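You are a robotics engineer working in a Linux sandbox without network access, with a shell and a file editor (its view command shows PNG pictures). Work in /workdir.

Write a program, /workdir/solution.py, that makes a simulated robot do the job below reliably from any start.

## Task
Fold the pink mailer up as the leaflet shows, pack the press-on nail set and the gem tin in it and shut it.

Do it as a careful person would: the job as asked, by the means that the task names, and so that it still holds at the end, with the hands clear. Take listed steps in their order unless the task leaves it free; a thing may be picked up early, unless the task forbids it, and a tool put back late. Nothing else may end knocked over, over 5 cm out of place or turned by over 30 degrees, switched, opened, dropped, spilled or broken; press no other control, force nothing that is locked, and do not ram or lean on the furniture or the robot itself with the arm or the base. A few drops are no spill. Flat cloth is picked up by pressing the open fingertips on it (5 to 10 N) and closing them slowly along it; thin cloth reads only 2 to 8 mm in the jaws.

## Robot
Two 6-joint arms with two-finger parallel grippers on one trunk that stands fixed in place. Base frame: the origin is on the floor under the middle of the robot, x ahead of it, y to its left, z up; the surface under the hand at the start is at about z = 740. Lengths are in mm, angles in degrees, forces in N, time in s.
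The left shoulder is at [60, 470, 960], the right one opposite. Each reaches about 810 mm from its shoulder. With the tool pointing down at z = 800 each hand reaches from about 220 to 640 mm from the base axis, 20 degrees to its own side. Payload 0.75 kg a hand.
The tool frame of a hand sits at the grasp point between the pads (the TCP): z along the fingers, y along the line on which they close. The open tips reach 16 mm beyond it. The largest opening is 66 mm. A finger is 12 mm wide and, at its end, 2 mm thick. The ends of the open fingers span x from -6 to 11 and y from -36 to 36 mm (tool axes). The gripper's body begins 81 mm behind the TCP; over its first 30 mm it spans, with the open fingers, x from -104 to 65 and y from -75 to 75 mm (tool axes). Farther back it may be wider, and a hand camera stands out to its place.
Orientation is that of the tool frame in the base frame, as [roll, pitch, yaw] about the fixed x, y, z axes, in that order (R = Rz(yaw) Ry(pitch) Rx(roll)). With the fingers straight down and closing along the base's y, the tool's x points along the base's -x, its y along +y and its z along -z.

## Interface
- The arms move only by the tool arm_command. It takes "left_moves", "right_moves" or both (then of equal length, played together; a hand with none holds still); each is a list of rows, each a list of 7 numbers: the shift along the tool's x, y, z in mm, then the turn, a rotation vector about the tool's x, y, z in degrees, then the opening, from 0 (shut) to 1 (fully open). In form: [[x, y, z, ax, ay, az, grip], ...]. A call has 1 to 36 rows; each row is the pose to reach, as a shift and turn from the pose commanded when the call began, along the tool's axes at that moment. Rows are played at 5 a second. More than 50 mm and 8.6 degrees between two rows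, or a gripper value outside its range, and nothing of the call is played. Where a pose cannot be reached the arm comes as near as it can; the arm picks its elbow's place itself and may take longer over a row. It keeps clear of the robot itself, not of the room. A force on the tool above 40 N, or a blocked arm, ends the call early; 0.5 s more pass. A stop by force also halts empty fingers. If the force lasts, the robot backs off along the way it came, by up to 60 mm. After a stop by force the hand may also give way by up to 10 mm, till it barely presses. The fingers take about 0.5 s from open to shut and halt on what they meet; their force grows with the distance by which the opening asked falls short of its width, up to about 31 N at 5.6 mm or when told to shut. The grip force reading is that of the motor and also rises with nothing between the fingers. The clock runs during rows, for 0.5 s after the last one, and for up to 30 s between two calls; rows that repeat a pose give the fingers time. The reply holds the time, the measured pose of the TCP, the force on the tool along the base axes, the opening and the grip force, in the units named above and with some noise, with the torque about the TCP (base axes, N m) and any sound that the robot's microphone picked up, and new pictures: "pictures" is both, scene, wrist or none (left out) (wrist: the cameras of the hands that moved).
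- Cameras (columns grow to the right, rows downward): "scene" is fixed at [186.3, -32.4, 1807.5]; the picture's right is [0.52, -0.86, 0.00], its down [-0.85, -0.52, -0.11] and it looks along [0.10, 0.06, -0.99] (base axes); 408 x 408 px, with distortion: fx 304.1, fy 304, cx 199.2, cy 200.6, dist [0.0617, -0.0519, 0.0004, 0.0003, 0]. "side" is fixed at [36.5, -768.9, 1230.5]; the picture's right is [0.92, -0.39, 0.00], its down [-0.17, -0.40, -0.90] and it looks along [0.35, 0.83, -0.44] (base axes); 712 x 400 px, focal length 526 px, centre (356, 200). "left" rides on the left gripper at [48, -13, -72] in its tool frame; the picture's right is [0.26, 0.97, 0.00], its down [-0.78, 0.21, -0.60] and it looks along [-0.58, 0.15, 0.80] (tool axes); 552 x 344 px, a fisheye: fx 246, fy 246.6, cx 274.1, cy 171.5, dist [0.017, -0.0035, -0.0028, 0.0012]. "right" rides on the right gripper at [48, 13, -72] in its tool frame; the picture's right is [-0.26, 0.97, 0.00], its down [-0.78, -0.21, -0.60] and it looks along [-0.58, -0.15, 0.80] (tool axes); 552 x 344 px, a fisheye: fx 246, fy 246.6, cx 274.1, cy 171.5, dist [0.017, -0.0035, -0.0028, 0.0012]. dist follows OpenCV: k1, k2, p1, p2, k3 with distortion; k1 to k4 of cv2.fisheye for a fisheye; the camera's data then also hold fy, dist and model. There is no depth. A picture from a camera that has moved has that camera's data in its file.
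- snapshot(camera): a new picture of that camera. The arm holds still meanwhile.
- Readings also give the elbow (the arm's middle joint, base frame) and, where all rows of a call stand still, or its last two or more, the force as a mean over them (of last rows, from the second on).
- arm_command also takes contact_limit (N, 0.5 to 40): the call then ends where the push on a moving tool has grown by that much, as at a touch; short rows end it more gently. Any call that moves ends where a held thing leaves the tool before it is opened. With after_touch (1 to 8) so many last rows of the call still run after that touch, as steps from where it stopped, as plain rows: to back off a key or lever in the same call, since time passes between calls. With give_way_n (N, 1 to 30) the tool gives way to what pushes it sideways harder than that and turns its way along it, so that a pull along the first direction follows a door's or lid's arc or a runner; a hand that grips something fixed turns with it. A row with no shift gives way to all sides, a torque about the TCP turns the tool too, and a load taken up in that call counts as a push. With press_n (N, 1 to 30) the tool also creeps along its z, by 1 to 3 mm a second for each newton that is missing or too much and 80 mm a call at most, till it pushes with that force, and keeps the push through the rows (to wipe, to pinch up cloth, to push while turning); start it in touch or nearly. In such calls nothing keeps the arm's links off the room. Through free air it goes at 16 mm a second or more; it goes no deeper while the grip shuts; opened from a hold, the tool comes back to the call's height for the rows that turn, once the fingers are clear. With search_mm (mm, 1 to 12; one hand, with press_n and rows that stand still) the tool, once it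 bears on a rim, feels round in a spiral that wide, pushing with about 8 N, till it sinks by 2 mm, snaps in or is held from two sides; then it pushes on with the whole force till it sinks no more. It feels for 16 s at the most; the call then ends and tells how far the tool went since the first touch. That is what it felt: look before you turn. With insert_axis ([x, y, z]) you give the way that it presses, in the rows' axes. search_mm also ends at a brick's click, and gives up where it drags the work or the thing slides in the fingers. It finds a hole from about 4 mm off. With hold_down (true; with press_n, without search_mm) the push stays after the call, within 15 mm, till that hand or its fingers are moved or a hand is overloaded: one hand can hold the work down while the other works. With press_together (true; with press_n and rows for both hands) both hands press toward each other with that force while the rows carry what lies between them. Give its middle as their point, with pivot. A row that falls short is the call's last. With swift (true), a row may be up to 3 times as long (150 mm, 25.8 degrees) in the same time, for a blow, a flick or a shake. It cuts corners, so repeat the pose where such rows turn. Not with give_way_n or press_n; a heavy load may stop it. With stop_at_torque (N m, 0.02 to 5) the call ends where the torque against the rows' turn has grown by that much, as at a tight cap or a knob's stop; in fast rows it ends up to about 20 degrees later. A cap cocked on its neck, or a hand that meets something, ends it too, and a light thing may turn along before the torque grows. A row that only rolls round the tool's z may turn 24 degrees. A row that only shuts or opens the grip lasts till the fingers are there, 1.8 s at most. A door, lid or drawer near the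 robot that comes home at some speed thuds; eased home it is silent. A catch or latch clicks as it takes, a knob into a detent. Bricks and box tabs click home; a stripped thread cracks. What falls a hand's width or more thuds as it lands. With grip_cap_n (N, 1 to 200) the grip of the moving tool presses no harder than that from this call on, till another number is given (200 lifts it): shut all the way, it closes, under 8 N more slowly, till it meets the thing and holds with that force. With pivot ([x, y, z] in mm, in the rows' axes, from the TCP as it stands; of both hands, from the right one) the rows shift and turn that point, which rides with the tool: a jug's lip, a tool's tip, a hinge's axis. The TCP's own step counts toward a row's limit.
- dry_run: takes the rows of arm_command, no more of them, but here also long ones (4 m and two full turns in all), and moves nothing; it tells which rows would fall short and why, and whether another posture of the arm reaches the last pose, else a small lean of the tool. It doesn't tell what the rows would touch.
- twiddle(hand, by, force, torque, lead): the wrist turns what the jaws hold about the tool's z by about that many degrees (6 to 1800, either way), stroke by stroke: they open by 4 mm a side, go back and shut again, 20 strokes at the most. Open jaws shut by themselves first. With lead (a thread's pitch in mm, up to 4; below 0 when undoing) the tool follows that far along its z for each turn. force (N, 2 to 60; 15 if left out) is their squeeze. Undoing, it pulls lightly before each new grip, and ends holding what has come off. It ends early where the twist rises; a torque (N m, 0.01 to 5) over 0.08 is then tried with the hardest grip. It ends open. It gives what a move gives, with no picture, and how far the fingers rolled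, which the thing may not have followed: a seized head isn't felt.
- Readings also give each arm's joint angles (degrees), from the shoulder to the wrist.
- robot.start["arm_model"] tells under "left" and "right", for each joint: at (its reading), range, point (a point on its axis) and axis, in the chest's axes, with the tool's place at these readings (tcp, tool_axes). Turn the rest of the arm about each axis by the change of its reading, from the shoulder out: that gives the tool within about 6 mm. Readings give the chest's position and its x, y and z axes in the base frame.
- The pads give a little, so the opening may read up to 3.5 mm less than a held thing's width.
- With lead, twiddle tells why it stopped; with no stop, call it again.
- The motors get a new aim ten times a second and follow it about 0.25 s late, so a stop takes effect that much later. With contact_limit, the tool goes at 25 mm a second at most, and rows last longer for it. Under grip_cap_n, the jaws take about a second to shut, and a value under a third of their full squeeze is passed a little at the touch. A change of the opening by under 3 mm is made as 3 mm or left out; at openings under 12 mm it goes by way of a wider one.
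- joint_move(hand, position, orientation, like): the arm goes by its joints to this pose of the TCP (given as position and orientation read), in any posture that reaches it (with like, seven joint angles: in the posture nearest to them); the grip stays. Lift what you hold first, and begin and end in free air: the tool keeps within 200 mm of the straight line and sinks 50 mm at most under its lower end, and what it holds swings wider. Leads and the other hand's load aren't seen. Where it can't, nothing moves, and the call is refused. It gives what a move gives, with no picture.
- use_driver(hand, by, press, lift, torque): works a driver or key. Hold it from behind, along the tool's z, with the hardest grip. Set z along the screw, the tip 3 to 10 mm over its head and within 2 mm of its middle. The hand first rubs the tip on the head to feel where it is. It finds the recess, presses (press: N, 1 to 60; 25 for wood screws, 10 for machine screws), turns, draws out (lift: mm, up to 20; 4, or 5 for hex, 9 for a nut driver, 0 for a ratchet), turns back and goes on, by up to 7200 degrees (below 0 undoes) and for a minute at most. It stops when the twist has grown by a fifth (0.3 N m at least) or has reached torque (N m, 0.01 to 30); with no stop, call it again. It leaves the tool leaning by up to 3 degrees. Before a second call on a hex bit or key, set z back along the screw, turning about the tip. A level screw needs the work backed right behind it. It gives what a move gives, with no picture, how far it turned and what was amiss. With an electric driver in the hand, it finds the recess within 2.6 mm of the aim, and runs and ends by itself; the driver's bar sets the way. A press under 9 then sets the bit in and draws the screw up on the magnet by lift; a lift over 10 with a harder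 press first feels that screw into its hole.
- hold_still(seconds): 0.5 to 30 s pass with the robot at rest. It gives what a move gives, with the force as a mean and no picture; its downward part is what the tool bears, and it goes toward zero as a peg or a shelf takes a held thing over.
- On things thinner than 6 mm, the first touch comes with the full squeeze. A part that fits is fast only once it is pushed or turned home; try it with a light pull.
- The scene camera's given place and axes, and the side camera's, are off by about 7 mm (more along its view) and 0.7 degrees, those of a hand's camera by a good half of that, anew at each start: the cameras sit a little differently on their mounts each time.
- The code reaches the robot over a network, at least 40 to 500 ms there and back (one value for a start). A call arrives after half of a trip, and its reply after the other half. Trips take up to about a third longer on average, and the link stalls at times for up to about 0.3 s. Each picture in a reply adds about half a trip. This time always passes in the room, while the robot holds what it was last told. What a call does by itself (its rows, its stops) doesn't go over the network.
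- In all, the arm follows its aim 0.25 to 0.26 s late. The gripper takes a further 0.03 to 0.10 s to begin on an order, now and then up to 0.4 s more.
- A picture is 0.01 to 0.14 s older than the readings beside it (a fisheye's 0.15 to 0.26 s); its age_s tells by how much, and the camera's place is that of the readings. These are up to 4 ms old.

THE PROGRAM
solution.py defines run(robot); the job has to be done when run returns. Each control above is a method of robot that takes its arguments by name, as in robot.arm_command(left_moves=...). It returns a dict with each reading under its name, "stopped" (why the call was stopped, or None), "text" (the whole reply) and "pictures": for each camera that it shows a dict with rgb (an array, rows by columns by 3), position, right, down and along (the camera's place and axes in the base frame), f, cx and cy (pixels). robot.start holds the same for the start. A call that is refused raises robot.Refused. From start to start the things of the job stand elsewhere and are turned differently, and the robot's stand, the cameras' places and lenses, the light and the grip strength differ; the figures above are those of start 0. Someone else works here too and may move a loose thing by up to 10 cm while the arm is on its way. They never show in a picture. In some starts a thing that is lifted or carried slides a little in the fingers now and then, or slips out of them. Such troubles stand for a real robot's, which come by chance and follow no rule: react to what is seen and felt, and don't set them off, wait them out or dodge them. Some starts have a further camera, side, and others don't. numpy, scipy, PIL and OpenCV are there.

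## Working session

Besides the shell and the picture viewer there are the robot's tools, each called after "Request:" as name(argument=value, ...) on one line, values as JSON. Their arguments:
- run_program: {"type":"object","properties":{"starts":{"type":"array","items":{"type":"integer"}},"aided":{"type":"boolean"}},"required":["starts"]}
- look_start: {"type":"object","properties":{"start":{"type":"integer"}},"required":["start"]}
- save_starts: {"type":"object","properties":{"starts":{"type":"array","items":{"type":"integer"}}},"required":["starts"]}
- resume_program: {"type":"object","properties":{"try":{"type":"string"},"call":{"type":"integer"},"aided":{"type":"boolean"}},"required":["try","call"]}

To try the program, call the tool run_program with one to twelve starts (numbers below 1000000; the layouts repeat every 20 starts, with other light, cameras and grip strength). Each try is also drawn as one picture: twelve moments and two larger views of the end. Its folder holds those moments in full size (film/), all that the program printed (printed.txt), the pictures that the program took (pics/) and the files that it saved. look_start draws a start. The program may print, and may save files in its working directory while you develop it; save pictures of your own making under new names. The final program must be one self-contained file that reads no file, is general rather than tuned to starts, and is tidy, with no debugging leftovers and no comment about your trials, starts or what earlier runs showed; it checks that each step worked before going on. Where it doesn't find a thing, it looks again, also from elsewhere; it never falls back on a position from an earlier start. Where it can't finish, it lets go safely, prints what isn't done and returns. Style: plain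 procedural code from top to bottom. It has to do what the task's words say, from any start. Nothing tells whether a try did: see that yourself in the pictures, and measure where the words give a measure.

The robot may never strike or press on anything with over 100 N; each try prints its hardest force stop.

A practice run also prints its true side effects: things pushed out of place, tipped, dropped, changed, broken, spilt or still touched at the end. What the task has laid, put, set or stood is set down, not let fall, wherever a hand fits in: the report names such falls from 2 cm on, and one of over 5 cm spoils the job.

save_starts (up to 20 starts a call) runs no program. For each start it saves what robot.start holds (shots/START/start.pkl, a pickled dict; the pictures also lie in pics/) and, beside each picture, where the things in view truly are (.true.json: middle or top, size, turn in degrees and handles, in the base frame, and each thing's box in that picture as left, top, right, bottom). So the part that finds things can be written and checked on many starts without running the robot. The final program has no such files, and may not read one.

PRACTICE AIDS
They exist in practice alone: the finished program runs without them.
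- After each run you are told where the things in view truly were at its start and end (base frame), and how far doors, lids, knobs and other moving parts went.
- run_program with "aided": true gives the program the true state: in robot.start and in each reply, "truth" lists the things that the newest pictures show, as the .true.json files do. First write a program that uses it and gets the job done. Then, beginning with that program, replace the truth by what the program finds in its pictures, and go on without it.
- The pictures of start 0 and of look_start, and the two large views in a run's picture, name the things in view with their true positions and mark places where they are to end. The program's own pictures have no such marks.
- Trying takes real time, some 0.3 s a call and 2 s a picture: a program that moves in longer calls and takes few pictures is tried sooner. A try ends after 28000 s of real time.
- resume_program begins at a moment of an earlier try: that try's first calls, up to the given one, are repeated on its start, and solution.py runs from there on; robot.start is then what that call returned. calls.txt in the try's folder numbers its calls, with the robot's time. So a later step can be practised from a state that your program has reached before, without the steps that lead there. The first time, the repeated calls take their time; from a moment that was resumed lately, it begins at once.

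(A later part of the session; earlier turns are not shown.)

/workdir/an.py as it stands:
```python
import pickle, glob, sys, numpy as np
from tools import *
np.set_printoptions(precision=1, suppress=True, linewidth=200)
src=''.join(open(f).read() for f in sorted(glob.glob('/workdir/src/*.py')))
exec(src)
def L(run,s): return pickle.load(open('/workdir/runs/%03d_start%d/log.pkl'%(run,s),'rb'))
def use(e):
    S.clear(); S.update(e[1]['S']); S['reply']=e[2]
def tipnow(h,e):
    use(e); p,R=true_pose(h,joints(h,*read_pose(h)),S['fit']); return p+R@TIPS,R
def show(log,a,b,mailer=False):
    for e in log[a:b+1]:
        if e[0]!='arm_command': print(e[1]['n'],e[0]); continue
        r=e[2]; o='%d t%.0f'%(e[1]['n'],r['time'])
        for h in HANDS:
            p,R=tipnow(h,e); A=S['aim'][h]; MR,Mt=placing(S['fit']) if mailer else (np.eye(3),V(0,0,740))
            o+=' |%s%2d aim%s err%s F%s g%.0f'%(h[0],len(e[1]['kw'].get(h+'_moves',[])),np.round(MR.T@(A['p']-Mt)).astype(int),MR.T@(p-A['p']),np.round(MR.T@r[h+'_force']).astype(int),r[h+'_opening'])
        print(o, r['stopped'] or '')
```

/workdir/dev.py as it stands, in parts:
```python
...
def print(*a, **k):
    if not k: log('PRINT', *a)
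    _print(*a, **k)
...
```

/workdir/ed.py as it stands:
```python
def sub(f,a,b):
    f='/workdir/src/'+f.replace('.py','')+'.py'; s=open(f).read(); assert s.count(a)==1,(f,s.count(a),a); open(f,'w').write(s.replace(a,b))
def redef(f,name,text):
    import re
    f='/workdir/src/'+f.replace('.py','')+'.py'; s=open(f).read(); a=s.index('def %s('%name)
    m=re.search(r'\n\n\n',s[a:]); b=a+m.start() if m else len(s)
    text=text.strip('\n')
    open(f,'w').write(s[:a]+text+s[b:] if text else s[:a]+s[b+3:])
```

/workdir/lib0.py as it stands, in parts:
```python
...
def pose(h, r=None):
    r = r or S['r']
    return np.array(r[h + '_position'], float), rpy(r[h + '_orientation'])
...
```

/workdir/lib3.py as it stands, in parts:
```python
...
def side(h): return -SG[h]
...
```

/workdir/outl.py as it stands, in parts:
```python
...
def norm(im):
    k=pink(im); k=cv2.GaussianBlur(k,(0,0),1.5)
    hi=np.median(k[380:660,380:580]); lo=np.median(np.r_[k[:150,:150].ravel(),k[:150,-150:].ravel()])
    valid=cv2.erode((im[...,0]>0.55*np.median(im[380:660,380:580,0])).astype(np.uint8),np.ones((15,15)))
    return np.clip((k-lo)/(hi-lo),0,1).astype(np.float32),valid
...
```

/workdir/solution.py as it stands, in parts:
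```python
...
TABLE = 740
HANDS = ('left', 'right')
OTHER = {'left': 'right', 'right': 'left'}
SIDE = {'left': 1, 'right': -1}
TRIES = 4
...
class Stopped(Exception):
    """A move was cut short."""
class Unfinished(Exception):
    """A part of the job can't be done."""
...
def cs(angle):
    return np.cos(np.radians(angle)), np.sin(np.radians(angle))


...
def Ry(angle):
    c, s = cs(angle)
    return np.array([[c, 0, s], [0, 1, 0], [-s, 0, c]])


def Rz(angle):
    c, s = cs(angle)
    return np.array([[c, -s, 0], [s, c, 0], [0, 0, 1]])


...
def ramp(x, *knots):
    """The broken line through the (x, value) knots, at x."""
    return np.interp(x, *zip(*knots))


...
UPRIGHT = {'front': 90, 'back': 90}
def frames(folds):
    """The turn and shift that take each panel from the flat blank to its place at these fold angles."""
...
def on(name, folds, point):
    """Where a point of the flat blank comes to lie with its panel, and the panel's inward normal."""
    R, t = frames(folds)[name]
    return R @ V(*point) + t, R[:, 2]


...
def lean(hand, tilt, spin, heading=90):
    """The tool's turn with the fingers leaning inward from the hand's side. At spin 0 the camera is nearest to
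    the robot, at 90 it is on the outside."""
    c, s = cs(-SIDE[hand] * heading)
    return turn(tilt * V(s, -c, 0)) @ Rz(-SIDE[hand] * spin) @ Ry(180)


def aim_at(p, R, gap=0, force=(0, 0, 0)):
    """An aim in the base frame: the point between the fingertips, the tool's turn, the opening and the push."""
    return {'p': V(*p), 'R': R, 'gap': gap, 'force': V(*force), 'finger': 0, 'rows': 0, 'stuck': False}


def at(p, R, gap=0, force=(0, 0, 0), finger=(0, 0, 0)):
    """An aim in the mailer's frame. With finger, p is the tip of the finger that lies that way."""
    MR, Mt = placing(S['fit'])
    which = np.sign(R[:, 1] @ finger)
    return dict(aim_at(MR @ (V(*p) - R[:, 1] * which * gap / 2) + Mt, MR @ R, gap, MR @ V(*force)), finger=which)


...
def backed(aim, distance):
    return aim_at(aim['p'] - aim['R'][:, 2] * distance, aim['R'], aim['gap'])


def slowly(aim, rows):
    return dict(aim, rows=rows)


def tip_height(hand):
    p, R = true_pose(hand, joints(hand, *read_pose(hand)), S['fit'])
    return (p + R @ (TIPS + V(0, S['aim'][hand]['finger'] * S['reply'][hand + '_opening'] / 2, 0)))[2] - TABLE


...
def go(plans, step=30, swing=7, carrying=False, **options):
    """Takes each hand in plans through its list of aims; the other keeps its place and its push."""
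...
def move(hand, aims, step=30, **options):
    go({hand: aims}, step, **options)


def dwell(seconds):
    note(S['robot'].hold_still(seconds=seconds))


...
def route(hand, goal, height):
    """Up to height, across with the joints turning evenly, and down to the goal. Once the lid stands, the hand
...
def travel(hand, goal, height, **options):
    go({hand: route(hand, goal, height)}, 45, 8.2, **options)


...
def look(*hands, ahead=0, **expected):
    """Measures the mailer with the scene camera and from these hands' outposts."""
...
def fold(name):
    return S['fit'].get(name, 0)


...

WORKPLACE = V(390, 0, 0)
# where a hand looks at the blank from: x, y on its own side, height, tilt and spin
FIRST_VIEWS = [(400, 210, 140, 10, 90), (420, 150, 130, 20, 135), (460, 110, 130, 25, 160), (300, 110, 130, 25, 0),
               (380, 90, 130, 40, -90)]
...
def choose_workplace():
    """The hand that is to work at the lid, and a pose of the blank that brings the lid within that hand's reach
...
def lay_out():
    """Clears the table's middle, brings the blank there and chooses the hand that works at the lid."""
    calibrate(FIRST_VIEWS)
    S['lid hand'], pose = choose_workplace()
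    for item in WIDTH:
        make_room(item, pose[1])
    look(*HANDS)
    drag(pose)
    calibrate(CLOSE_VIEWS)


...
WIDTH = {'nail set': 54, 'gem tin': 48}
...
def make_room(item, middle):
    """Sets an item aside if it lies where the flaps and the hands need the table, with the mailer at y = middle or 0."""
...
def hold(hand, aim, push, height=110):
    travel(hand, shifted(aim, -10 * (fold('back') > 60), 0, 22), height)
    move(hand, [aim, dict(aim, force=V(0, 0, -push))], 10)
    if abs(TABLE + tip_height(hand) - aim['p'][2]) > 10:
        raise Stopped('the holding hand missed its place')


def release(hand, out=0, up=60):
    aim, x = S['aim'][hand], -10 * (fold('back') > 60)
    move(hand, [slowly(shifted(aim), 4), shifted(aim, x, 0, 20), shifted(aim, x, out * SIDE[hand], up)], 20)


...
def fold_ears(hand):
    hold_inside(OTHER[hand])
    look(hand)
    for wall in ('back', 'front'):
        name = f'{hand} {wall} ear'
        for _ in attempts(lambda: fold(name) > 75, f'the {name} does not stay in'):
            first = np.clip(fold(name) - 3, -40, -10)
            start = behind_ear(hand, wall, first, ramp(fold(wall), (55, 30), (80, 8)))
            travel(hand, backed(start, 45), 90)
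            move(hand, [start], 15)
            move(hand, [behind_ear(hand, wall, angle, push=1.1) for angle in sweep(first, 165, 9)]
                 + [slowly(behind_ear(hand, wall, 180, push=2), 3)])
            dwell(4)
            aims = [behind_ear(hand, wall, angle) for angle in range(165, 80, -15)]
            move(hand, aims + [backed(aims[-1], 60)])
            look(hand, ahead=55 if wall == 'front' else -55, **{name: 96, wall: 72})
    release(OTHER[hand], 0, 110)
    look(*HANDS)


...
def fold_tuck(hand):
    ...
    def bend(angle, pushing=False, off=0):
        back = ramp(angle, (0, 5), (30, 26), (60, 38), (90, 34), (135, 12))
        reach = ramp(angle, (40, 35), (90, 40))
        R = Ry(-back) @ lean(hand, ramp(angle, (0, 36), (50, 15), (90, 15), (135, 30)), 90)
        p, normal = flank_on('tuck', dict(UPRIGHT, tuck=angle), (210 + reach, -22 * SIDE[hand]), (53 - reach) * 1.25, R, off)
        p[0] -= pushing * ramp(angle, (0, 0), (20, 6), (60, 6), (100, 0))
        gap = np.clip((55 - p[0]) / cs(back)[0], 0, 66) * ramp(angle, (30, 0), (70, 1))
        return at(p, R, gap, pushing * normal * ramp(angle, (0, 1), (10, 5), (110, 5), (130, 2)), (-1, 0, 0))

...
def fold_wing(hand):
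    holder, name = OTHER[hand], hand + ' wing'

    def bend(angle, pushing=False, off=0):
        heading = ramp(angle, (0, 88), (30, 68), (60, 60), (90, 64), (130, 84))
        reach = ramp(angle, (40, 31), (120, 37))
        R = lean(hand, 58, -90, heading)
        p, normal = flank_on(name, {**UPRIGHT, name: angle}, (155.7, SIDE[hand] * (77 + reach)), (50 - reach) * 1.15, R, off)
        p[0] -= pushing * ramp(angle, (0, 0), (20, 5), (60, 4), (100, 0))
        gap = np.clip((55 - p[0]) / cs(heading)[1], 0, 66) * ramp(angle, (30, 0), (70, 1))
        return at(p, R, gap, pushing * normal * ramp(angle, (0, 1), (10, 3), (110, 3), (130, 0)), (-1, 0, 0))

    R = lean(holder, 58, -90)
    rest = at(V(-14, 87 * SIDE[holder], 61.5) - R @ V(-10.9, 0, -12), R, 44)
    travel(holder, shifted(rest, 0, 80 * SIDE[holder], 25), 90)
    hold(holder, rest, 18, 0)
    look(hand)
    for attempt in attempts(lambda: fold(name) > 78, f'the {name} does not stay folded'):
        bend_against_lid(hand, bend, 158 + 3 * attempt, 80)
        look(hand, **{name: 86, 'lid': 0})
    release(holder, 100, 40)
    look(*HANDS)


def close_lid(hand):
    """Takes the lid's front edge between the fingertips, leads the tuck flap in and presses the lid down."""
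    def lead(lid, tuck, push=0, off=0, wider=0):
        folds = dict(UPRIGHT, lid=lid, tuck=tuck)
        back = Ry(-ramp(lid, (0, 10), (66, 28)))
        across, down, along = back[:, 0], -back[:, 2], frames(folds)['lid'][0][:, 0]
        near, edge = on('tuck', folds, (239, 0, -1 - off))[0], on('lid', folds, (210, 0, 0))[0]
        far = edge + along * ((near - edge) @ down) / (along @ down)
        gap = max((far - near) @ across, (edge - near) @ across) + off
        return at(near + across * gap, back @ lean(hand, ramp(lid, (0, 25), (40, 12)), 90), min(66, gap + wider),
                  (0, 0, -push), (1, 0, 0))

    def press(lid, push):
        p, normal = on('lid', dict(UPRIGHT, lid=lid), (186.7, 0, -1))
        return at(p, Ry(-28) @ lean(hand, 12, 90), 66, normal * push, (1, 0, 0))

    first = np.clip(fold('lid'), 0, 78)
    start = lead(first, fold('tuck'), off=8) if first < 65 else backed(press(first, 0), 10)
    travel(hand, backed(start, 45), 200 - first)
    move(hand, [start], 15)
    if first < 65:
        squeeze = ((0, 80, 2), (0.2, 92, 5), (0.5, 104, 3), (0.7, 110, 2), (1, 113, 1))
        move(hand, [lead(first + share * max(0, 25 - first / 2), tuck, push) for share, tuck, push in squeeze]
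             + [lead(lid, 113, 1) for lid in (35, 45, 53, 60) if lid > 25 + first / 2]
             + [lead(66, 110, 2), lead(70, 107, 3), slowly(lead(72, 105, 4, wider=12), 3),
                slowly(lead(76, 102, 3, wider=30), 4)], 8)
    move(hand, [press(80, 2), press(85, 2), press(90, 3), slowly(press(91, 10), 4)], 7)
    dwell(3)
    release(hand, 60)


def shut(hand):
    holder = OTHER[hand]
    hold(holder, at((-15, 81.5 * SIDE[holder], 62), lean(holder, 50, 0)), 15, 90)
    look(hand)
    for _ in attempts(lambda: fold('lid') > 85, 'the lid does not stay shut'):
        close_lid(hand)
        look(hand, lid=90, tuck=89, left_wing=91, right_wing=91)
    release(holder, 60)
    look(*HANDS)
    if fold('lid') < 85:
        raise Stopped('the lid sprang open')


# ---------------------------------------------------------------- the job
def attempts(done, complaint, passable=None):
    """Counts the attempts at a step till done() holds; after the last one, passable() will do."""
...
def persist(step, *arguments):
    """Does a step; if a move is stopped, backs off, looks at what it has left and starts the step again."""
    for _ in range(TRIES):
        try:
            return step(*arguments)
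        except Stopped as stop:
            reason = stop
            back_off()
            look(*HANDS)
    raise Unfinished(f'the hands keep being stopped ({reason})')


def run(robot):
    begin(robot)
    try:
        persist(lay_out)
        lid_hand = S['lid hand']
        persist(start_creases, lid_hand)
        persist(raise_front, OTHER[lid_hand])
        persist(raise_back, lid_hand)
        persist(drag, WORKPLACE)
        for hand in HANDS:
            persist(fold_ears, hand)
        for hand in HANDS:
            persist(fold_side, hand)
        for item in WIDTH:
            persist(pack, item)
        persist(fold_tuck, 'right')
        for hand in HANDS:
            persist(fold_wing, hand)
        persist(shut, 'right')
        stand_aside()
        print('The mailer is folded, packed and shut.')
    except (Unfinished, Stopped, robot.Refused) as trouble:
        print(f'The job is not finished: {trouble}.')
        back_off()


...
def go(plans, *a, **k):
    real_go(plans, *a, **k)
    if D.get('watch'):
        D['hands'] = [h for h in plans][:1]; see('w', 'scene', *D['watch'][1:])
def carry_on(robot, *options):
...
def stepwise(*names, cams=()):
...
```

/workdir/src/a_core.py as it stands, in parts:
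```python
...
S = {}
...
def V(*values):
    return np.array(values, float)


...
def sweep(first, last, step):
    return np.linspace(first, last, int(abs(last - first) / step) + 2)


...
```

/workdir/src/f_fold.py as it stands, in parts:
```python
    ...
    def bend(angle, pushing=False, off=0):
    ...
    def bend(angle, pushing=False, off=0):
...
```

View /workdir/t_a.png

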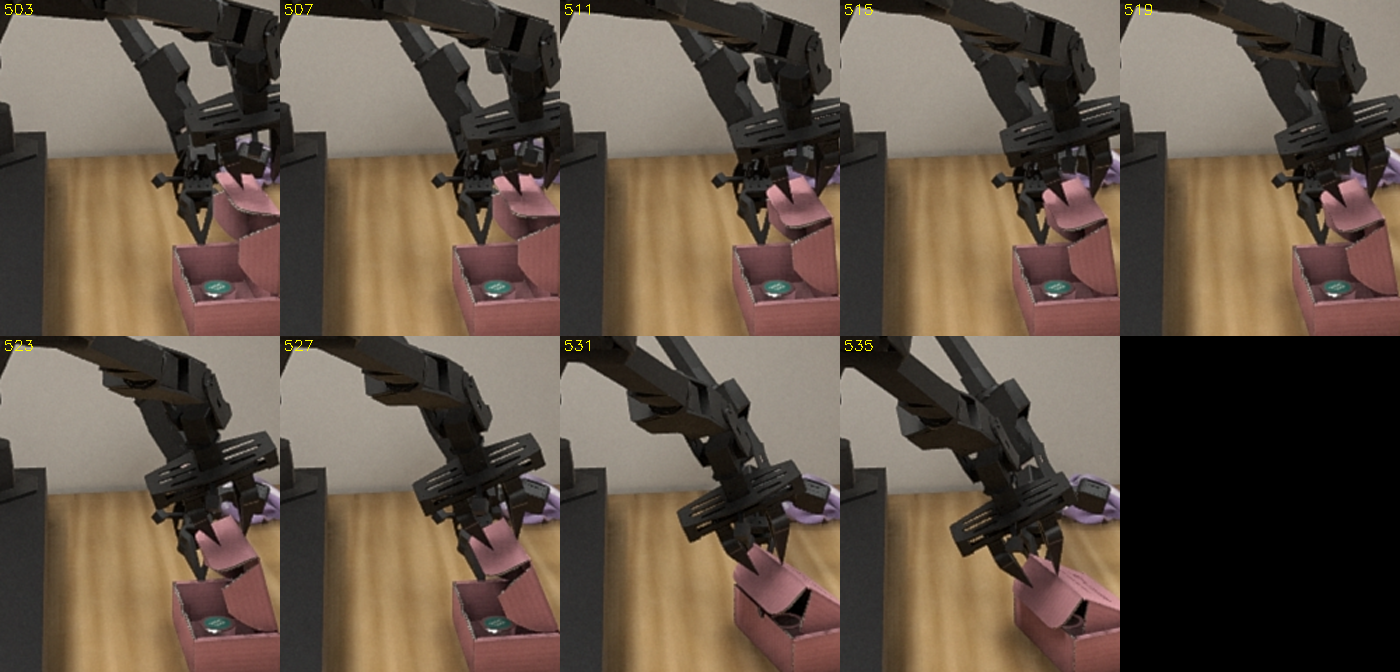

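View /workdir/t.png

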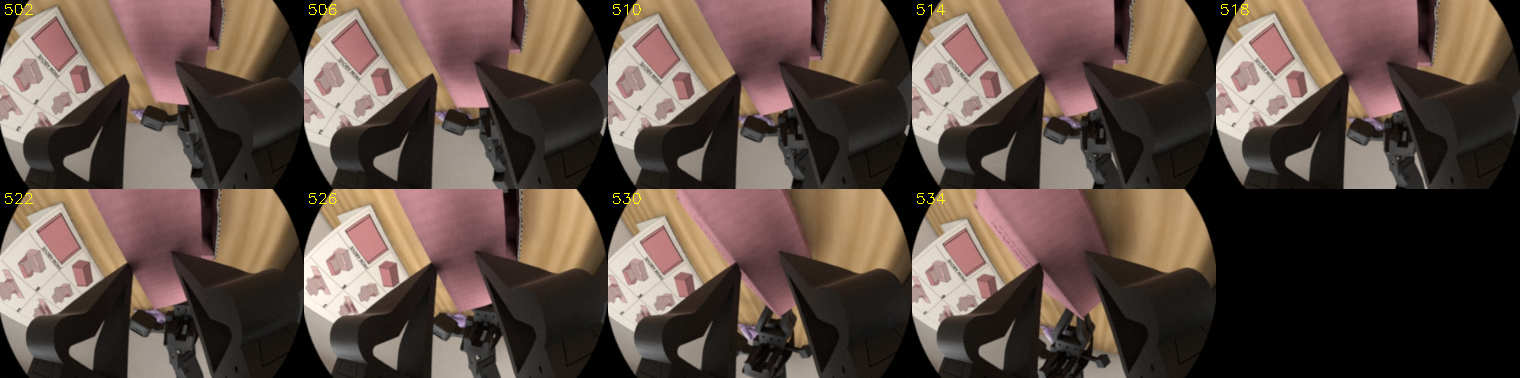

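```bash
cd /workdir && cat > t2.py <<'E'
from an import *
for s,a,b in ((3,501,507),(4,475,481),(3,520,523)):
    l=L(85,s); print(s); show(l,a,b,True)
E
python3 t2.py | grep -v snapshot | cut -c1-140; ./lg 085_start6 'item|cal' 129 | cut -c1-150; ./lg 085_start5 'item|cal' 184 | head -16 | cut -c1-150; cat > t2.py <<'E'
from an import *
l=L(85,6); show(l,229,250,True)
E
python3 t2.py | grep -v snapshot | cut -c1-140
```

```text
3
501 t1420 |l 0 aim[-15  72  64] err[-0.7 -0.8  1.5] F[-7  7 25] g44 |r36 aim[  72 -176  148] err[ -5.5 -24.7  -2.9] F[2 1 2] g4 
502 t1422 |l 0 aim[-15  72  64] err[-0.6 -0.8  1.5] F[-7  6 25] g44 |r 4 aim[  72 -176  148] err[-5.1  4.2 -0.9] F[-9 -2  2] g0 
503 t1424 |l 0 aim[-15  72  64] err[-0.5 -0.9  1.5] F[-8  7 24] g44 |r 6 aim[  74 -108  106] err[-2.6  1.9  0.2] F[-10  -5   4] g0 
504 t1428 |l20 aim[-15  72  64] err[ 2.6 -2.   1.2] F[-4  2 22] g44 |r20 aim[ 45 -44 107] err[-1.9 -1.1 -2.7] F[-9 -7  3] g20 
505 hold_still
506 t1438 |l13 aim[-15  72  64] err[ 2.6 -2.2  1.2] F[-4  3 23] g44 |r13 aim[   3 -173  161] err[-1.7  0.8 -1.2] F[ 7  4 -5] g37 
507 t1445 |l 0 aim[-15  72  64] err[ 2.7 -2.3  1.2] F[-3  2 23] g44 |r30 aim[   0 -240  135] err[-3.4 -0.8 -3.6] F[ 0  0 -5] g64 
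4
475 t1268 |l 0 aim[-16  72  64] err[ 0.6 -2.4 -0.4] F[-5  2 21] g44 |r36 aim[  72 -176  148] err[ -5.1 -23.9  -2.8] F[0 0 4] g3 
476 t1270 |l 0 aim[-16  72  64] err[ 0.6 -2.4 -0.4] F[-4  2 20] g44 |r 4 aim[  72 -176  148] err[-2.4  4.   0.6] F[-9 -2  3] g0 
477 t1272 |l 0 aim[-16  72  64] err[ 0.6 -2.4 -0.4] F[-5  2 20] g44 |r 6 aim[  74 -108  106] err[-1.7  2.3 -0.9] F[-9 -4  3] g0 
478 t1276 |l20 aim[-16  72  64] err[ 1.1 -2.8 -0.6] F[-6  1 20] g44 |r20 aim[ 45 -44 107] err[ 1.3 -2.  -0.9] F[-8 -8  3] g20 
479 hold_still
480 t1286 |l13 aim[-16  72  64] err[ 1.2 -2.9 -0.6] F[-5  1 20] g44 |r13 aim[   3 -173  161] err[-1.   2.5 -1.1] F[ 6  4 -5] g38 
481 t1293 |l 0 aim[-16  72  64] err[ 1.3 -2.9 -0.6] F[-5  1 20] g44 |r30 aim[   0 -240  135] err[-1.4  1.3 -4.7] F[ 3  2 -4] g64 
3
520 t1472 |l 0 aim[-16  82  62] err[ 1.5 -1.6  0.6] F[-3  3 19] g0 |r11 aim[ 36 -19 221] err[-4.8  3.3 -4.2] F[-16  -9  -4] g35 
521 t1473 |l 0 aim[-16  82  62] err[ 1.5 -1.6  0.6] F[-3  4 20] g0 |r 4 aim[ 44   0 181] err[-0.9  0.6 -1.9] F[-15 -11  -2] g35 
522 t1478 |l 0 aim[-16  82  62] err[ 2.7 -1.4  0.9] F[-1  1  0] g0 |r28 aim[-37   0  62] err[33.3  3.3 74.9] F[-4 -3  2] g50 stopped in row 
523 t1482 |l12 aim[-14 127 142] err[-1.   3.9 -1.7] F[-1  1 -5] g8 |r12 aim[-36 -12 225] err[-3.8 -1.4 -5.1] F[ 0 -1 -7] g58 
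== 085_start6
129 ## raise_front right t=335
134 see sr (396 6 6)e(-0.6 2.7 -0.0) d0.01
148 see sr (397 6 7)e(-0.6 2.3 0.5) f=90/90 lfe=-25/-25 rfe=-23/-25 d0.00
160 see sr (398 7 7)e(-0.8 2.9 0.0) f=91/92 lfe=-29/-29 rfe=-27/-29 d0.00
161 ## raise_back left t=439
166 see sl (398 7 7)e(-0.6 2.8 0.1) d0.00
173 see sl (398 5 6)e(-1.1 2.8 0.1) b=40/41 l=3/1 d0.00
180 see sl (398 5 6)e(-1.1 3.1 0.1) d0.00
192 see sl (397 6 7)e(-0.5 2.7 -0.0) f=78/77 b=97/97 lbe=-37/-39 rbe=-4/-39 d0.01
193 ## drag [390.   0.   0.] t=527
200 see slr (393 -1 0)e(-0.8 2.5 0.2) rbe=-7/-39 d0.01
200 ## fold_ears left t=542
205 see sl (393 -1 0)e(-0.8 2.8 0.2) rbe=-7/-39 d0.01
215 see sl (393 -1 0)e(-0.9 2.5 0.1) b=79/80 lbe=92/100 rbe=-8/-39 d0.01
223 see sl (394 -2 0)e(-0.2 2.4 0.0) f=77/77 lfe=96/100 lbe=92/100 rbe=-7/-39 d0.02
228 see slr (394 -1 0)e(-1.5 3.1 0.2) lfe=97/100 lbe=92/100 rbe=-12/-39 d0.01
228 ## fold_ears right t=631
233 see sr (396 -3 0)e(-0.9 2.9 0.0) lfe=97/100 lbe=93/100 rbe=-15/-39 d0.01
243 see sr (396 -3 0)e(-1.1 1.9 0.0) b=82/82 lbe=94/100 rbe=20/-39 d0.01
253 see sr (396 -3 0)e(-1.0 2.2 0.0) b=80/80 lbe=95/100 rbe=19/-39 d0.01
263 see sr (396 -2 0)e(-1.1 2.6 0.0) b=80/80 lbe=96/100 rbe=21/-39 d0.01
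273 see sr (396 -2 0)e(-1.1 2.6 0.0) b=80/80 lbe=97/100 rbe=21/-39 d0.01
PRINT The job is not finished: the right back ear does not stay in.
== 085_start5
184 ## drag [390.   0.   0.] t=494
191 see slr (392 1 0)e(2.0 -1.2 -0.8) lfe=51/-8 rbe=-6/-39 d0.01
191 ## fold_ears left t=509
196 see sl (393 1 0)e(2.1 -1.6 -0.6) lfe=51/-8 rfe=-11/-8 rbe=-8/-39 d0.00
206 see sl (393 1 0)e(1.6 -0.9 -0.7) b=78/80 lfe=51/-8 lbe=94/100 rfe=-11/-8 rbe=-9/-39 d0.01
214 see sl (393 1 0)e(2.1 -1.1 -0.7) f=70/70 lfe=96/100 lbe=94/100 rfe=-12/-8 rbe=-9/-39 d0.01
219 see slr (393 1 0)e(0.9 -0.8 -0.7) lbe=94/100 rbe=-9/-39 d0.01
219 ## fold_ears right t=601
224 see sr (393 2 0)e(1.9 -0.4 -0.6) lbe=94/100 rbe=-10/-39 d0.01
234 see sr (393 2 0)e(2.1 0.2 -0.7) b=80/80 lbe=95/100 rbe=-39/-39 d0.00
244 see sr (393 2 0)e(2.3 0.2 -0.7) b=74/74 lbe=97/100 rbe=92/101 d0.00
252 see sr (393 2 1)e(0.7 -0.7 0.0) f=78/77 rfe=96/98 rbe=92/101 d0.05
257 see slr (393 2 1)e(0.8 -0.7 -0.2) rbe=93/101 d0.00
257 ## fold_side left t=735
262 see sl (393 3 1)e(1.4 -1.4 -0.1) rbe=95/101 d0.00
229 t639 |l30 aim[ 0 28 26] err[ 1.8  2.9 -3.4] F[ 2 -2  3] g0 |r 0 aim[   0 -241  135] err[-3.   1.   0.4] F[-5 -2  0] g66 
230 t642 |l11 aim[10 28  4] err[ 3.7  0.8 -0.3] F[ 3 -6 21] g0 |r 0 aim[   0 -241  135] err[-2.7  1.   0.5] F[-4 -2  0] g66 
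231 t643 |l 0 aim[10 28  4] err[ 3.6  0.9 -0.3] F[ 1 -6 21] g0 |r 5 aim[   0 -240  135] err[-2.9  0.4  0.6] F[-8 -4  0] g66 
234 t652 |l 0 aim[ 7 30  4] err[ 3.6  0.9 -0.4] F[ 1 -5 22] g0 |r36 aim[  92 -145   45] err[-47.7 -71.4  65.7] F[-9 -3  1] g32 
235 t659 |l 0 aim[ 7 30  4] err[ 3.5  1.  -0.4] F[ 1 -4 22] g0 |r33 aim[  92 -145   45] err[-2.8  4.9  1.7] F[-9 -4  3] g0 
236 t660 |l 0 aim[ 7 30  4] err[ 3.5  1.1 -0.4] F[ 1 -5 22] g0 |r 3 aim[  88 -112   14] err[-2.8  2.1  0.2] F[-8 -6  4] g0 
237 t666 |l 0 aim[ 7 30  4] err[ 3.5  1.1 -0.4] F[ 1 -4 22] g0 |r25 aim[ 46 -48  17] err[ 1.5 -1.7  2.3] F[-6 -5  5] g0 
238 hold_still
239 t673 |l 0 aim[ 7 30  4] err[ 3.5  1.2 -0.4] F[ 2 -4 22] g0 |r 8 aim[  10 -138   66] err[-1.6  2.9  0.7] F[ 5  3 -6] g0 
240 t681 |l 0 aim[ 7 30  4] err[ 3.5  1.2 -0.4] F[ 0 -5 22] g0 |r36 aim[ -55 -240  135] err[ 21.4  16.1 -11.3] F[-1 -2 -6] g43 
241 t686 |l 0 aim[ 7 30  4] err[ 3.5  1.3 -0.4] F[ 0 -3 22] g0 |r21 aim[ -55 -240  135] err[-2.5  1.1  1.7] F[ 8  4 -1] g65 
244 t696 |l 0 aim[ 8 30  4] err[ 3.7  1.5 -0.1] F[ 0 -3 22] g0 |r36 aim[  86 -150   45] err[-66.9 -67.   65.2] F[-8 -3  2] g29 
245 t702 |l 0 aim[ 8 30  4] err[ 3.6  1.5 -0.1] F[ 1 -4 22] g0 |r31 aim[  86 -150   45] err[-4.5  4.5  2.9] F[-4 -2  3] g0 
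246 t704 |l 0 aim[ 8 30  4] err[ 3.6  1.5 -0.1] F[ 0 -4 23] g0 |r 3 aim[  82 -117   14] err[-4.1  3.8  0.7] F[-8 -3  5] g0 
247 t709 |l 0 aim[ 8 30  4] err[ 3.6  1.6 -0.1] F[ 0 -4 22] g0 |r24 aim[ 47 -48  17] err[ 1.8 -0.3  0.5] F[-6 -5  5] g0 
248 hold_still
249 t716 |l 0 aim[ 8 30  4] err[ 3.6  1.6 -0.1] F[ 1 -3 23] g0 |r 8 aim[  12 -138   67] err[-2.   1.8  1.2] F[ 6  3 -6] g0 
250 t724 |l 0 aim[ 8 30  4] err[ 3.6  1.7 -0.1] F[ 0 -3 23] g0 |r36 aim[ -55 -240  135] err[ 21.7  15.8 -12.2] F[ 1  0 -5] g42 
```

```bash
cd /workdir && cat > t2.py <<'E'
from an import *
import an
l=L(85,4); use(l[470]); S['fit'].update(x=0,y=0,yaw=0)
for f in ('hold','look','travel','move','release'): setattr(an,f,lambda *a,**k: None)
def show_bend(hand,bend,top,away):
    for a in [*sweep(0,top,11)]:
        A=bend(a,True); c=A['R'][:,1]*np.sign(A['R'][0,1]); p=A['p']-V(0,0,740)
        print(round(a), 'near',p-c*A['gap']/2,'far',p+c*A['gap']/2)
    raise KeyboardInterrupt
an.bend_against_lid=show_bend
for f in (an.fold_wing,an.fold_tuck):
    S['fit'].update({'right wing':0,'tuck':0})
    try: f('right')
    except KeyboardInterrupt: pass
E
python3 t2.py
```

```text
0 near [  66.  -108.   105.7] far [  66.  -108.   105.7]
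11 near [  57.9 -110.2  105.7] far [  57.9 -110.2  105.7]
21 near [  49.4 -111.3  105.7] far [  49.4 -111.3  105.7]
32 near [  42.8 -111.   105.7] far [  43.3 -111.1  105.9]
42 near [  35.1 -108.2  105.7] far [  41.2 -109.4  108.1]
53 near [  27.5 -103.7  105.7] far [  43.3 -107.2  112.7]
63 near [ 21.8 -98.1 105.7] far [  49.9 -104.5  119. ]
74 near [ 18.5 -92.7 105.7] far [  55.6 -100.8  122.3]
84 near [ 16.4 -86.2 105.7] far [ 55.5 -94.4 122.2]
95 near [ 15.6 -78.9 105.7] far [ 55.4 -86.3 120.3]
105 near [ 15.8 -71.5 105.7] far [ 55.2 -77.3 116.7]
116 near [ 16.8 -64.4 105.7] far [ 55.1 -68.4 113.2]
126 near [ 19.7 -57.8 105.7] far [ 55.  -60.1 109.8]
137 near [ 23.9 -52.1 105.7] far [ 55.  -53.6 108.5]
147 near [ 29.3 -47.3 105.7] far [ 55.  -48.5 108. ]
158 near [ 35.5 -43.5 105.7] far [ 55.  -44.5 107.4]
0 near [ 67.8  22.  195. ] far [ 67.8  22.  195. ]
10 near [ 56.7  22.  197.1] far [ 56.7  22.  197.1]
21 near [ 45.8  22.  197.6] far [ 45.8  22.  197.6]
31 near [ 38.1  22.  196.5] far [ 38.6  22.  196.7]
42 near [ 29.9  22.  193.2] far [ 37.2  22.  197.4]
52 near [ 21.8  22.  188.4] far [ 40.  22. 201.]
62 near [ 15.5  22.  182.3] far [ 47.4  22.  207. ]
73 near [ 12.5  22.  176.6] far [ 55.   22.  207.9]
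83 near [ 10.6  22.  169.8] far [ 55.   22.  200.9]
93 near [ 10.3  22.  162.2] far [ 55.   22.  190.5]
104 near [ 11.7  22.  154.4] far [ 55.   22.  176.7]
114 near [ 13.6  22.  146.7] far [ 55.   22.  163.6]
125 near [ 16.5  22.  140.3] far [ 55.   22.  152.1]
135 near [ 20.7  22.  134.3] far [ 55.   22.  141.6]
```

```bash
cd /workdir && cp -r src src_bak_085 && cat > t3.py <<'E'
from ed import *
sub('f_fold','gap = np.clip((55 - p[0]) / cs(back)[0], 0, 66) * ramp(angle, (30, 0), (70, 1))','gap = np.clip((ramp(angle, (122, 63), (132, 55)) - p[0]) / cs(back)[0], 0, 66) * ramp(angle, (30, 0), (70, 1))')
sub('f_fold','gap = np.clip((55 - p[0]) / cs(heading)[1], 0, 66) * ramp(angle, (30, 0), (70, 1))','gap = np.clip((ramp(angle, (116, 64), (134, 55)) - p[0]) / cs(heading)[1], 0, 66) * ramp(angle, (30, 0), (70, 1))')
sub('f_fold',"attempts(lambda: fold(name) > 78, f'the {name} does not stay folded')","attempts(lambda: fold(name) > 85, f'the {name} does not stay folded', lambda: fold(name) > 80)")
sub('f_fold',"            first = np.clip(fold(name) - 3, -40, -10)\n","            first = -41 if wall == 'back' else -33\n")
redef('f_fold','close_lid','''
def close_lid(hand):
    """Takes the lid's front edge between the fingertips, leads the tuck flap in and presses the lid down."""
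    def lead(lid, tuck, push=0, off=0, behind=0):
        """One fingertip on the tuck flap, the other on the lid or so far behind it."""
        folds, back = dict(UPRIGHT, lid=lid, tuck=tuck), Ry(-max(lid - 31.5, -8))
        across, down, along = back[:, 0], -back[:, 2], frames(folds)['lid'][0][:, 0]
        near, edge = on('tuck', folds, (243, 0, -off))[0], on('lid', folds, (210, 0, 0))[0]
        far = edge + along * ((near - edge) @ down) / (along @ down)
        gap = max((far - near) @ across, (edge - near) @ across) + behind
        return at(near, back @ lean(hand, ramp(lid, (0, 25), (25, 12)), 90), min(66, gap), (0, 0, -push), (-1, 0, 0))

    def press(lid, push, back=20, gap=66):
        p, normal = on('lid', dict(UPRIGHT, lid=lid), (177, 0, -0.5))
        return at(p, Ry(-back) @ lean(hand, 12, 90), gap, normal * push, (1, 0, 0))

    tucked = fold('lid') > 62 and fold('tuck') > 88
    first = np.clip(fold('lid'), 0, 75 if tucked else 55)
    start = backed(press(first, 0), 12) if tucked else lead(first, fold('tuck'), off=9, behind=12)
    travel(hand, backed(start, 45), 200 - first)
    move(hand, [start], 15)
    if not tucked:
        gripped = np.clip(first, 24, 46)
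        bending = ((0, 0, 2), (0.1, 0.35, 4), (0.3, 0.65, 4), (0.6, 0.9, 3), (1, 1, 3))
        move(hand, [lead(first + u * (gripped - first), fold('tuck') + v * (117 - fold('tuck')), push, behind=12)
                    for u, v, push in bending] + [slowly(lead(gripped, 117, 1), 4)]
             + [lead(lid, 117, 1) for lid in sweep(gripped + 5, 64, 6)]
             + [slowly(press(65, 3, 24, 50), 4), slowly(press(67, 3), 3)], 8)
    move(hand, [press(lid, 3) for lid in (75, 80, 85, 90)] + [slowly(press(91, 12), 4)], 7)
    dwell(25)
    release(hand, 60)
''')
redef('f_fold','shut','''
def shut(hand):
    holder = OTHER[hand]
    hold(holder, at((-15, 84 * SIDE[holder], 62), lean(holder, 50, 0)), 15, 90)
    look(hand)
    close_lid(hand)
    release(holder, 60)
    look(*HANDS, lid=90, tuck=89, left_wing=91, right_wing=91)
    if fold('lid') < 83 or fold('tuck') < 78:
        raise Stopped('the lid sprang open')
    if min(fold('left wing'), fold('right wing')) < 60:
        raise Unfinished('a wing of the lid sticks out')
''')
redef('d_prep','drag','''
def slide_blank(now, pose):
    """Slides the mailer with one hand's fingertips on the flat card at each side."""
    def tips(hand, point, u, z, push=0):
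        x, y, yaw = now + (pose - now) * u
        return aim_at(V(x, y, TABLE + z) + Rz(yaw) @ V(point[0], point[1] * SIDE[hand], 0), lean(hand, 35, 0, 75), 0,
                      (0, 0, -push))

    def handiest(hand):
        flat = [(0, 175)] + [(-78, 108), (78, 108), (155, 100)] * (not S['bent'])
        return min(flat, key=lambda point: max(abs(tips(hand, point, u, 0)['p'][0] - 385) for u in (0, 1)))

    def slide(hand, point):
        level = tip_height(hand)
        way = tips(hand, point, 1, 0)['p'] - tips(hand, point, 0, 0)['p']
        rubbing = V(0, 0, -8) + 5.5 * way / max(8, np.linalg.norm(way))
        return [dict(tips(hand, point, u, level), force=rubbing, rows=1) for u in np.linspace(0, 1, rows)] \\
            + [slowly(tips(hand, point, 1, level, 3), 4), tips(hand, point, 1, 25)]

    points = {hand: handiest(hand) for hand in HANDS}
    rows = 6 + int(np.linalg.norm((pose - now) * V(1, 1, 3)) / 9)
    go({hand: route(hand, tips(hand, points[hand], 0, 25), 90) for hand in HANDS}, 45, 8.2)
    go({hand: [tips(hand, points[hand], 0, 4), slowly(tips(hand, points[hand], 0, 3, 8), 5)] for hand in HANDS}, 10)
    go({hand: slide(hand, points[hand]) for hand in HANDS}, 10)


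def slide_box(now, pose):
    """Slides the mailer with both hands' fingertips against its side walls."""
    def tips(hand, u, off, push=0, rows=0):
        x, y, yaw = now + (pose - now) * u
        out = Rz(yaw) @ V(0, SIDE[hand], 0)
        return slowly(aim_at(V(x - 8, y, TABLE + 28) + out * (93.5 + off), Rz(yaw) @ lean(hand, 45, 90), 56, -out * push), rows)

    rows = 5 + int(np.linalg.norm((pose - now) * V(1, 1, 3)) / 9)
    go({hand: route(hand, tips(hand, 0, 50), 100) for hand in HANDS}, 45, 8.2)
    go({hand: [tips(hand, 0, 8, 0, 3), tips(hand, 0, 0, 5, 5), tips(hand, 1, 0, 5, rows), tips(hand, 1, 4, 0, 4),
               tips(hand, 1, 50, 0, 3)] for hand in HANDS})


def drag(tolerance):
    """Brings the mailer to its place if it is farther off than the tolerance in x, y or yaw, and no side is half done."""
    walls = [fold(hand + ' outer wall') for hand in HANDS]
    for attempt in range(TRIES + 2):
        now = V(fold('x'), fold('y'), fold('yaw'))
        if np.all(abs(S['place'] - now) < V(*tolerance) * (1 + attempt / 3)) or max(walls) > 10 and min(walls) < 80:
            return
        (slide_box if min(walls) >= 80 else slide_blank)(now, S['place'])
        S['fit'].update(zip(('x', 'y', 'yaw'), S['place']))
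        look(*HANDS)
    raise Unfinished('the mailer cannot be brought within reach')
''')
sub('d_prep',"WORKPLACE = V(390, 0, 0)\n","WORKPLACE = V(390, 0, 0)\nEXACT, ROUGH = (6, 10, 2), (18, 20, 6)\n")
sub('d_prep','''    S['lid hand'], pose = choose_workplace()
    for item in WIDTH:
        make_room(item, pose[1])
    look(*HANDS)
    drag(pose)
''','''    S['lid hand'], S['place'] = choose_workplace()
    for item in WIDTH:
        make_room(item, S['place'][1])
    look(*HANDS)
    drag(EXACT)
''')
sub('g_run','''        try:
            return step(*arguments)
''','''        try:
            if step is not lay_out:
                drag(ROUGH)
            return step(*arguments)
''')
sub('g_run',"        persist(drag, WORKPLACE)\n","        S['place'] = WORKPLACE\n        persist(drag, EXACT)\n")
E
python3 t3.py; cat > x2.py <<'E'
def main(robot):
    stepwise('close_lid',cams=('own','side'))
    r=globals()['restore']
    def rr(*a): r(*a); S.setdefault('place',WORKPLACE)
    globals()['restore']=rr
    carry_on(robot,('085_start2',490),('085_start1',483),('085_start7',498))
E
./mk x2.py; python3 -m py_compile solution.py && echo ok
```

```text
ok
```

Request:
resume_program(try="085_start2", call=490, aided=true)

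```text
start 2: the program ran to its end; ended at 1566 s after 342 calls; force stops 0; side effects: none; picture: runs/087_start2/film.png
truly, at the start (base frame, mm): pink mailer middle [307.0, -19.0, 741.0], turned -78.0 degrees; press-on nail set middle [297.0, -291.0, 748.0], turned 38.0 degrees; pink mailer inside top [311.0, -18.0, 743.0], turned -78.0 degrees; gem tin middle [262.0, 343.0, 748.0], turned -75.0 degrees; pink mailer right wall top middle [337.0, -167.0, 741.0], turned to -0.0 degrees (shut 90.0, open 0.0); pink mailer right inner wall middle [344.0, -198.0, 741.0], turned to -0.0 degrees (shut 90.0, open 0.0); pink mailer right outer wall middle [331.0, -134.0, 741.0], turned to -0.0 degrees (shut 90.0, open 0.0); pink mailer right back ear middle [406.0, -108.0, 741.0], turned to 0.0 degrees (shut 90.0, open 0.0); pink mailer right lid wing middle [484.0, -83.0, 741.0], turned to 0.0 degrees (shut 90.0, open 0.0); pink mailer right front ear middle [250.0, -140.0, 741.0], turned to -0.0 degrees (shut 90.0, open 0.0); pink mailer left back ear middle [363.0, 102.0, 741.0], turned to 0.0 degrees (shut 90.0, open 0.0); pink mailer left wall top middle [276.0, 129.0, 741.0], turned to -0.0 degrees (shut 90.0, open 0.0); pink mailer left outer wall middle [283.0, 97.0, 741.0], turned to -0.0 degrees (shut 90.0, open 0.0); pink mailer left inner wall middle [270.0, 160.0, 741.0], turned to -0.0 degrees (shut 90.0, open 0.0); pink mailer back wall middle [386.0, -2.0, 741.0], turned to -0.0 degrees (shut 90.0, open 0.0); pink mailer left lid wing middle [444.0, 110.0, 741.0], turned to 0.0 degrees (shut 90.0, open 0.0)
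truly, at the end (base frame, mm): purple towel middle [568.0, 564.0, 763.0], its own corners [[490.0, 628.0, 743.0], [562.0, 511.0, 742.0], [679.0, 507.0, 743.0], [534.0, 646.0, 751.0]], 25% lying open; pink mailer left wall top middle [398.0, 85.0, 800.0], turned to 94.2 degrees (shut 90.0, open 0.0); pink mailer right wall top middle [400.0, -85.0, 800.0], turned to 93.9 degrees (shut 90.0, open 0.0); pink mailer left outer wall middle [398.0, 89.0, 771.0], turned to 89.6 degrees (shut 90.0, open 0.0); pink mailer right outer wall middle [400.0, -88.0, 771.0], turned to 89.6 degrees (shut 90.0, open 0.0); pink mailer left inner wall middle [398.0, 82.0, 771.0], turned to 85.1 degrees (shut 90.0, open 0.0); pink mailer left lid wing middle [399.0, 77.0, 777.0], turned to 90.5 degrees (shut 90.0, open 0.0); pink mailer right inner wall middle [400.0, -81.0, 771.0], turned to 85.3 degrees (shut 90.0, open 0.0); pink mailer lid middle [399.0, 0.0, 798.0], turned to 91.4 degrees (shut 90.0, open 0.0); pink mailer front wall middle [347.0, 0.0, 771.0], turned to 89.3 degrees (shut 90.0, open 0.0)
truly, parts that move: pink mailer right wall top turns from 90 (shut) to 0 (open) degrees: -0 at the start, -0 to 94 on the way, 93.9 at the end; pink mailer right inner wall turns from 90 (shut) to 0 (open) degrees: -0 at the start, -0 to 85.3 on the way, 85.3 at the end; pink mailer right outer wall turns from 90 (shut) to 0 (open) degrees: -0 at the start, -0 to 89.6 on the way, 89.6 at the end; pink mailer right back ear turns from 90 (shut) to 0 (open) degrees: 0 at the start, 0 to 90 on the way, 90 at the end; pink mailer right lid wing turns from 90 (shut) to 0 (open) degrees: 0 at the start, 0 to 90.5 on the way, 90.4 at the end; pink mailer right front ear turns from 90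 (shut) to 0 (open) degrees: -0 at the start, -0 to 90 on the way, 89.8 at the end; pink mailer left back ear turns from 90 (shut) to 0 (open) degrees: 0 at the start, 0 to 0 on the way, 0 at the end; pink mailer left wall top turns from 90 (shut) to 0 (open) degrees: -0 at the start, -0 to 94.6 on the way, 94.2 at the end
The mailer is folded, packed and shut.
```

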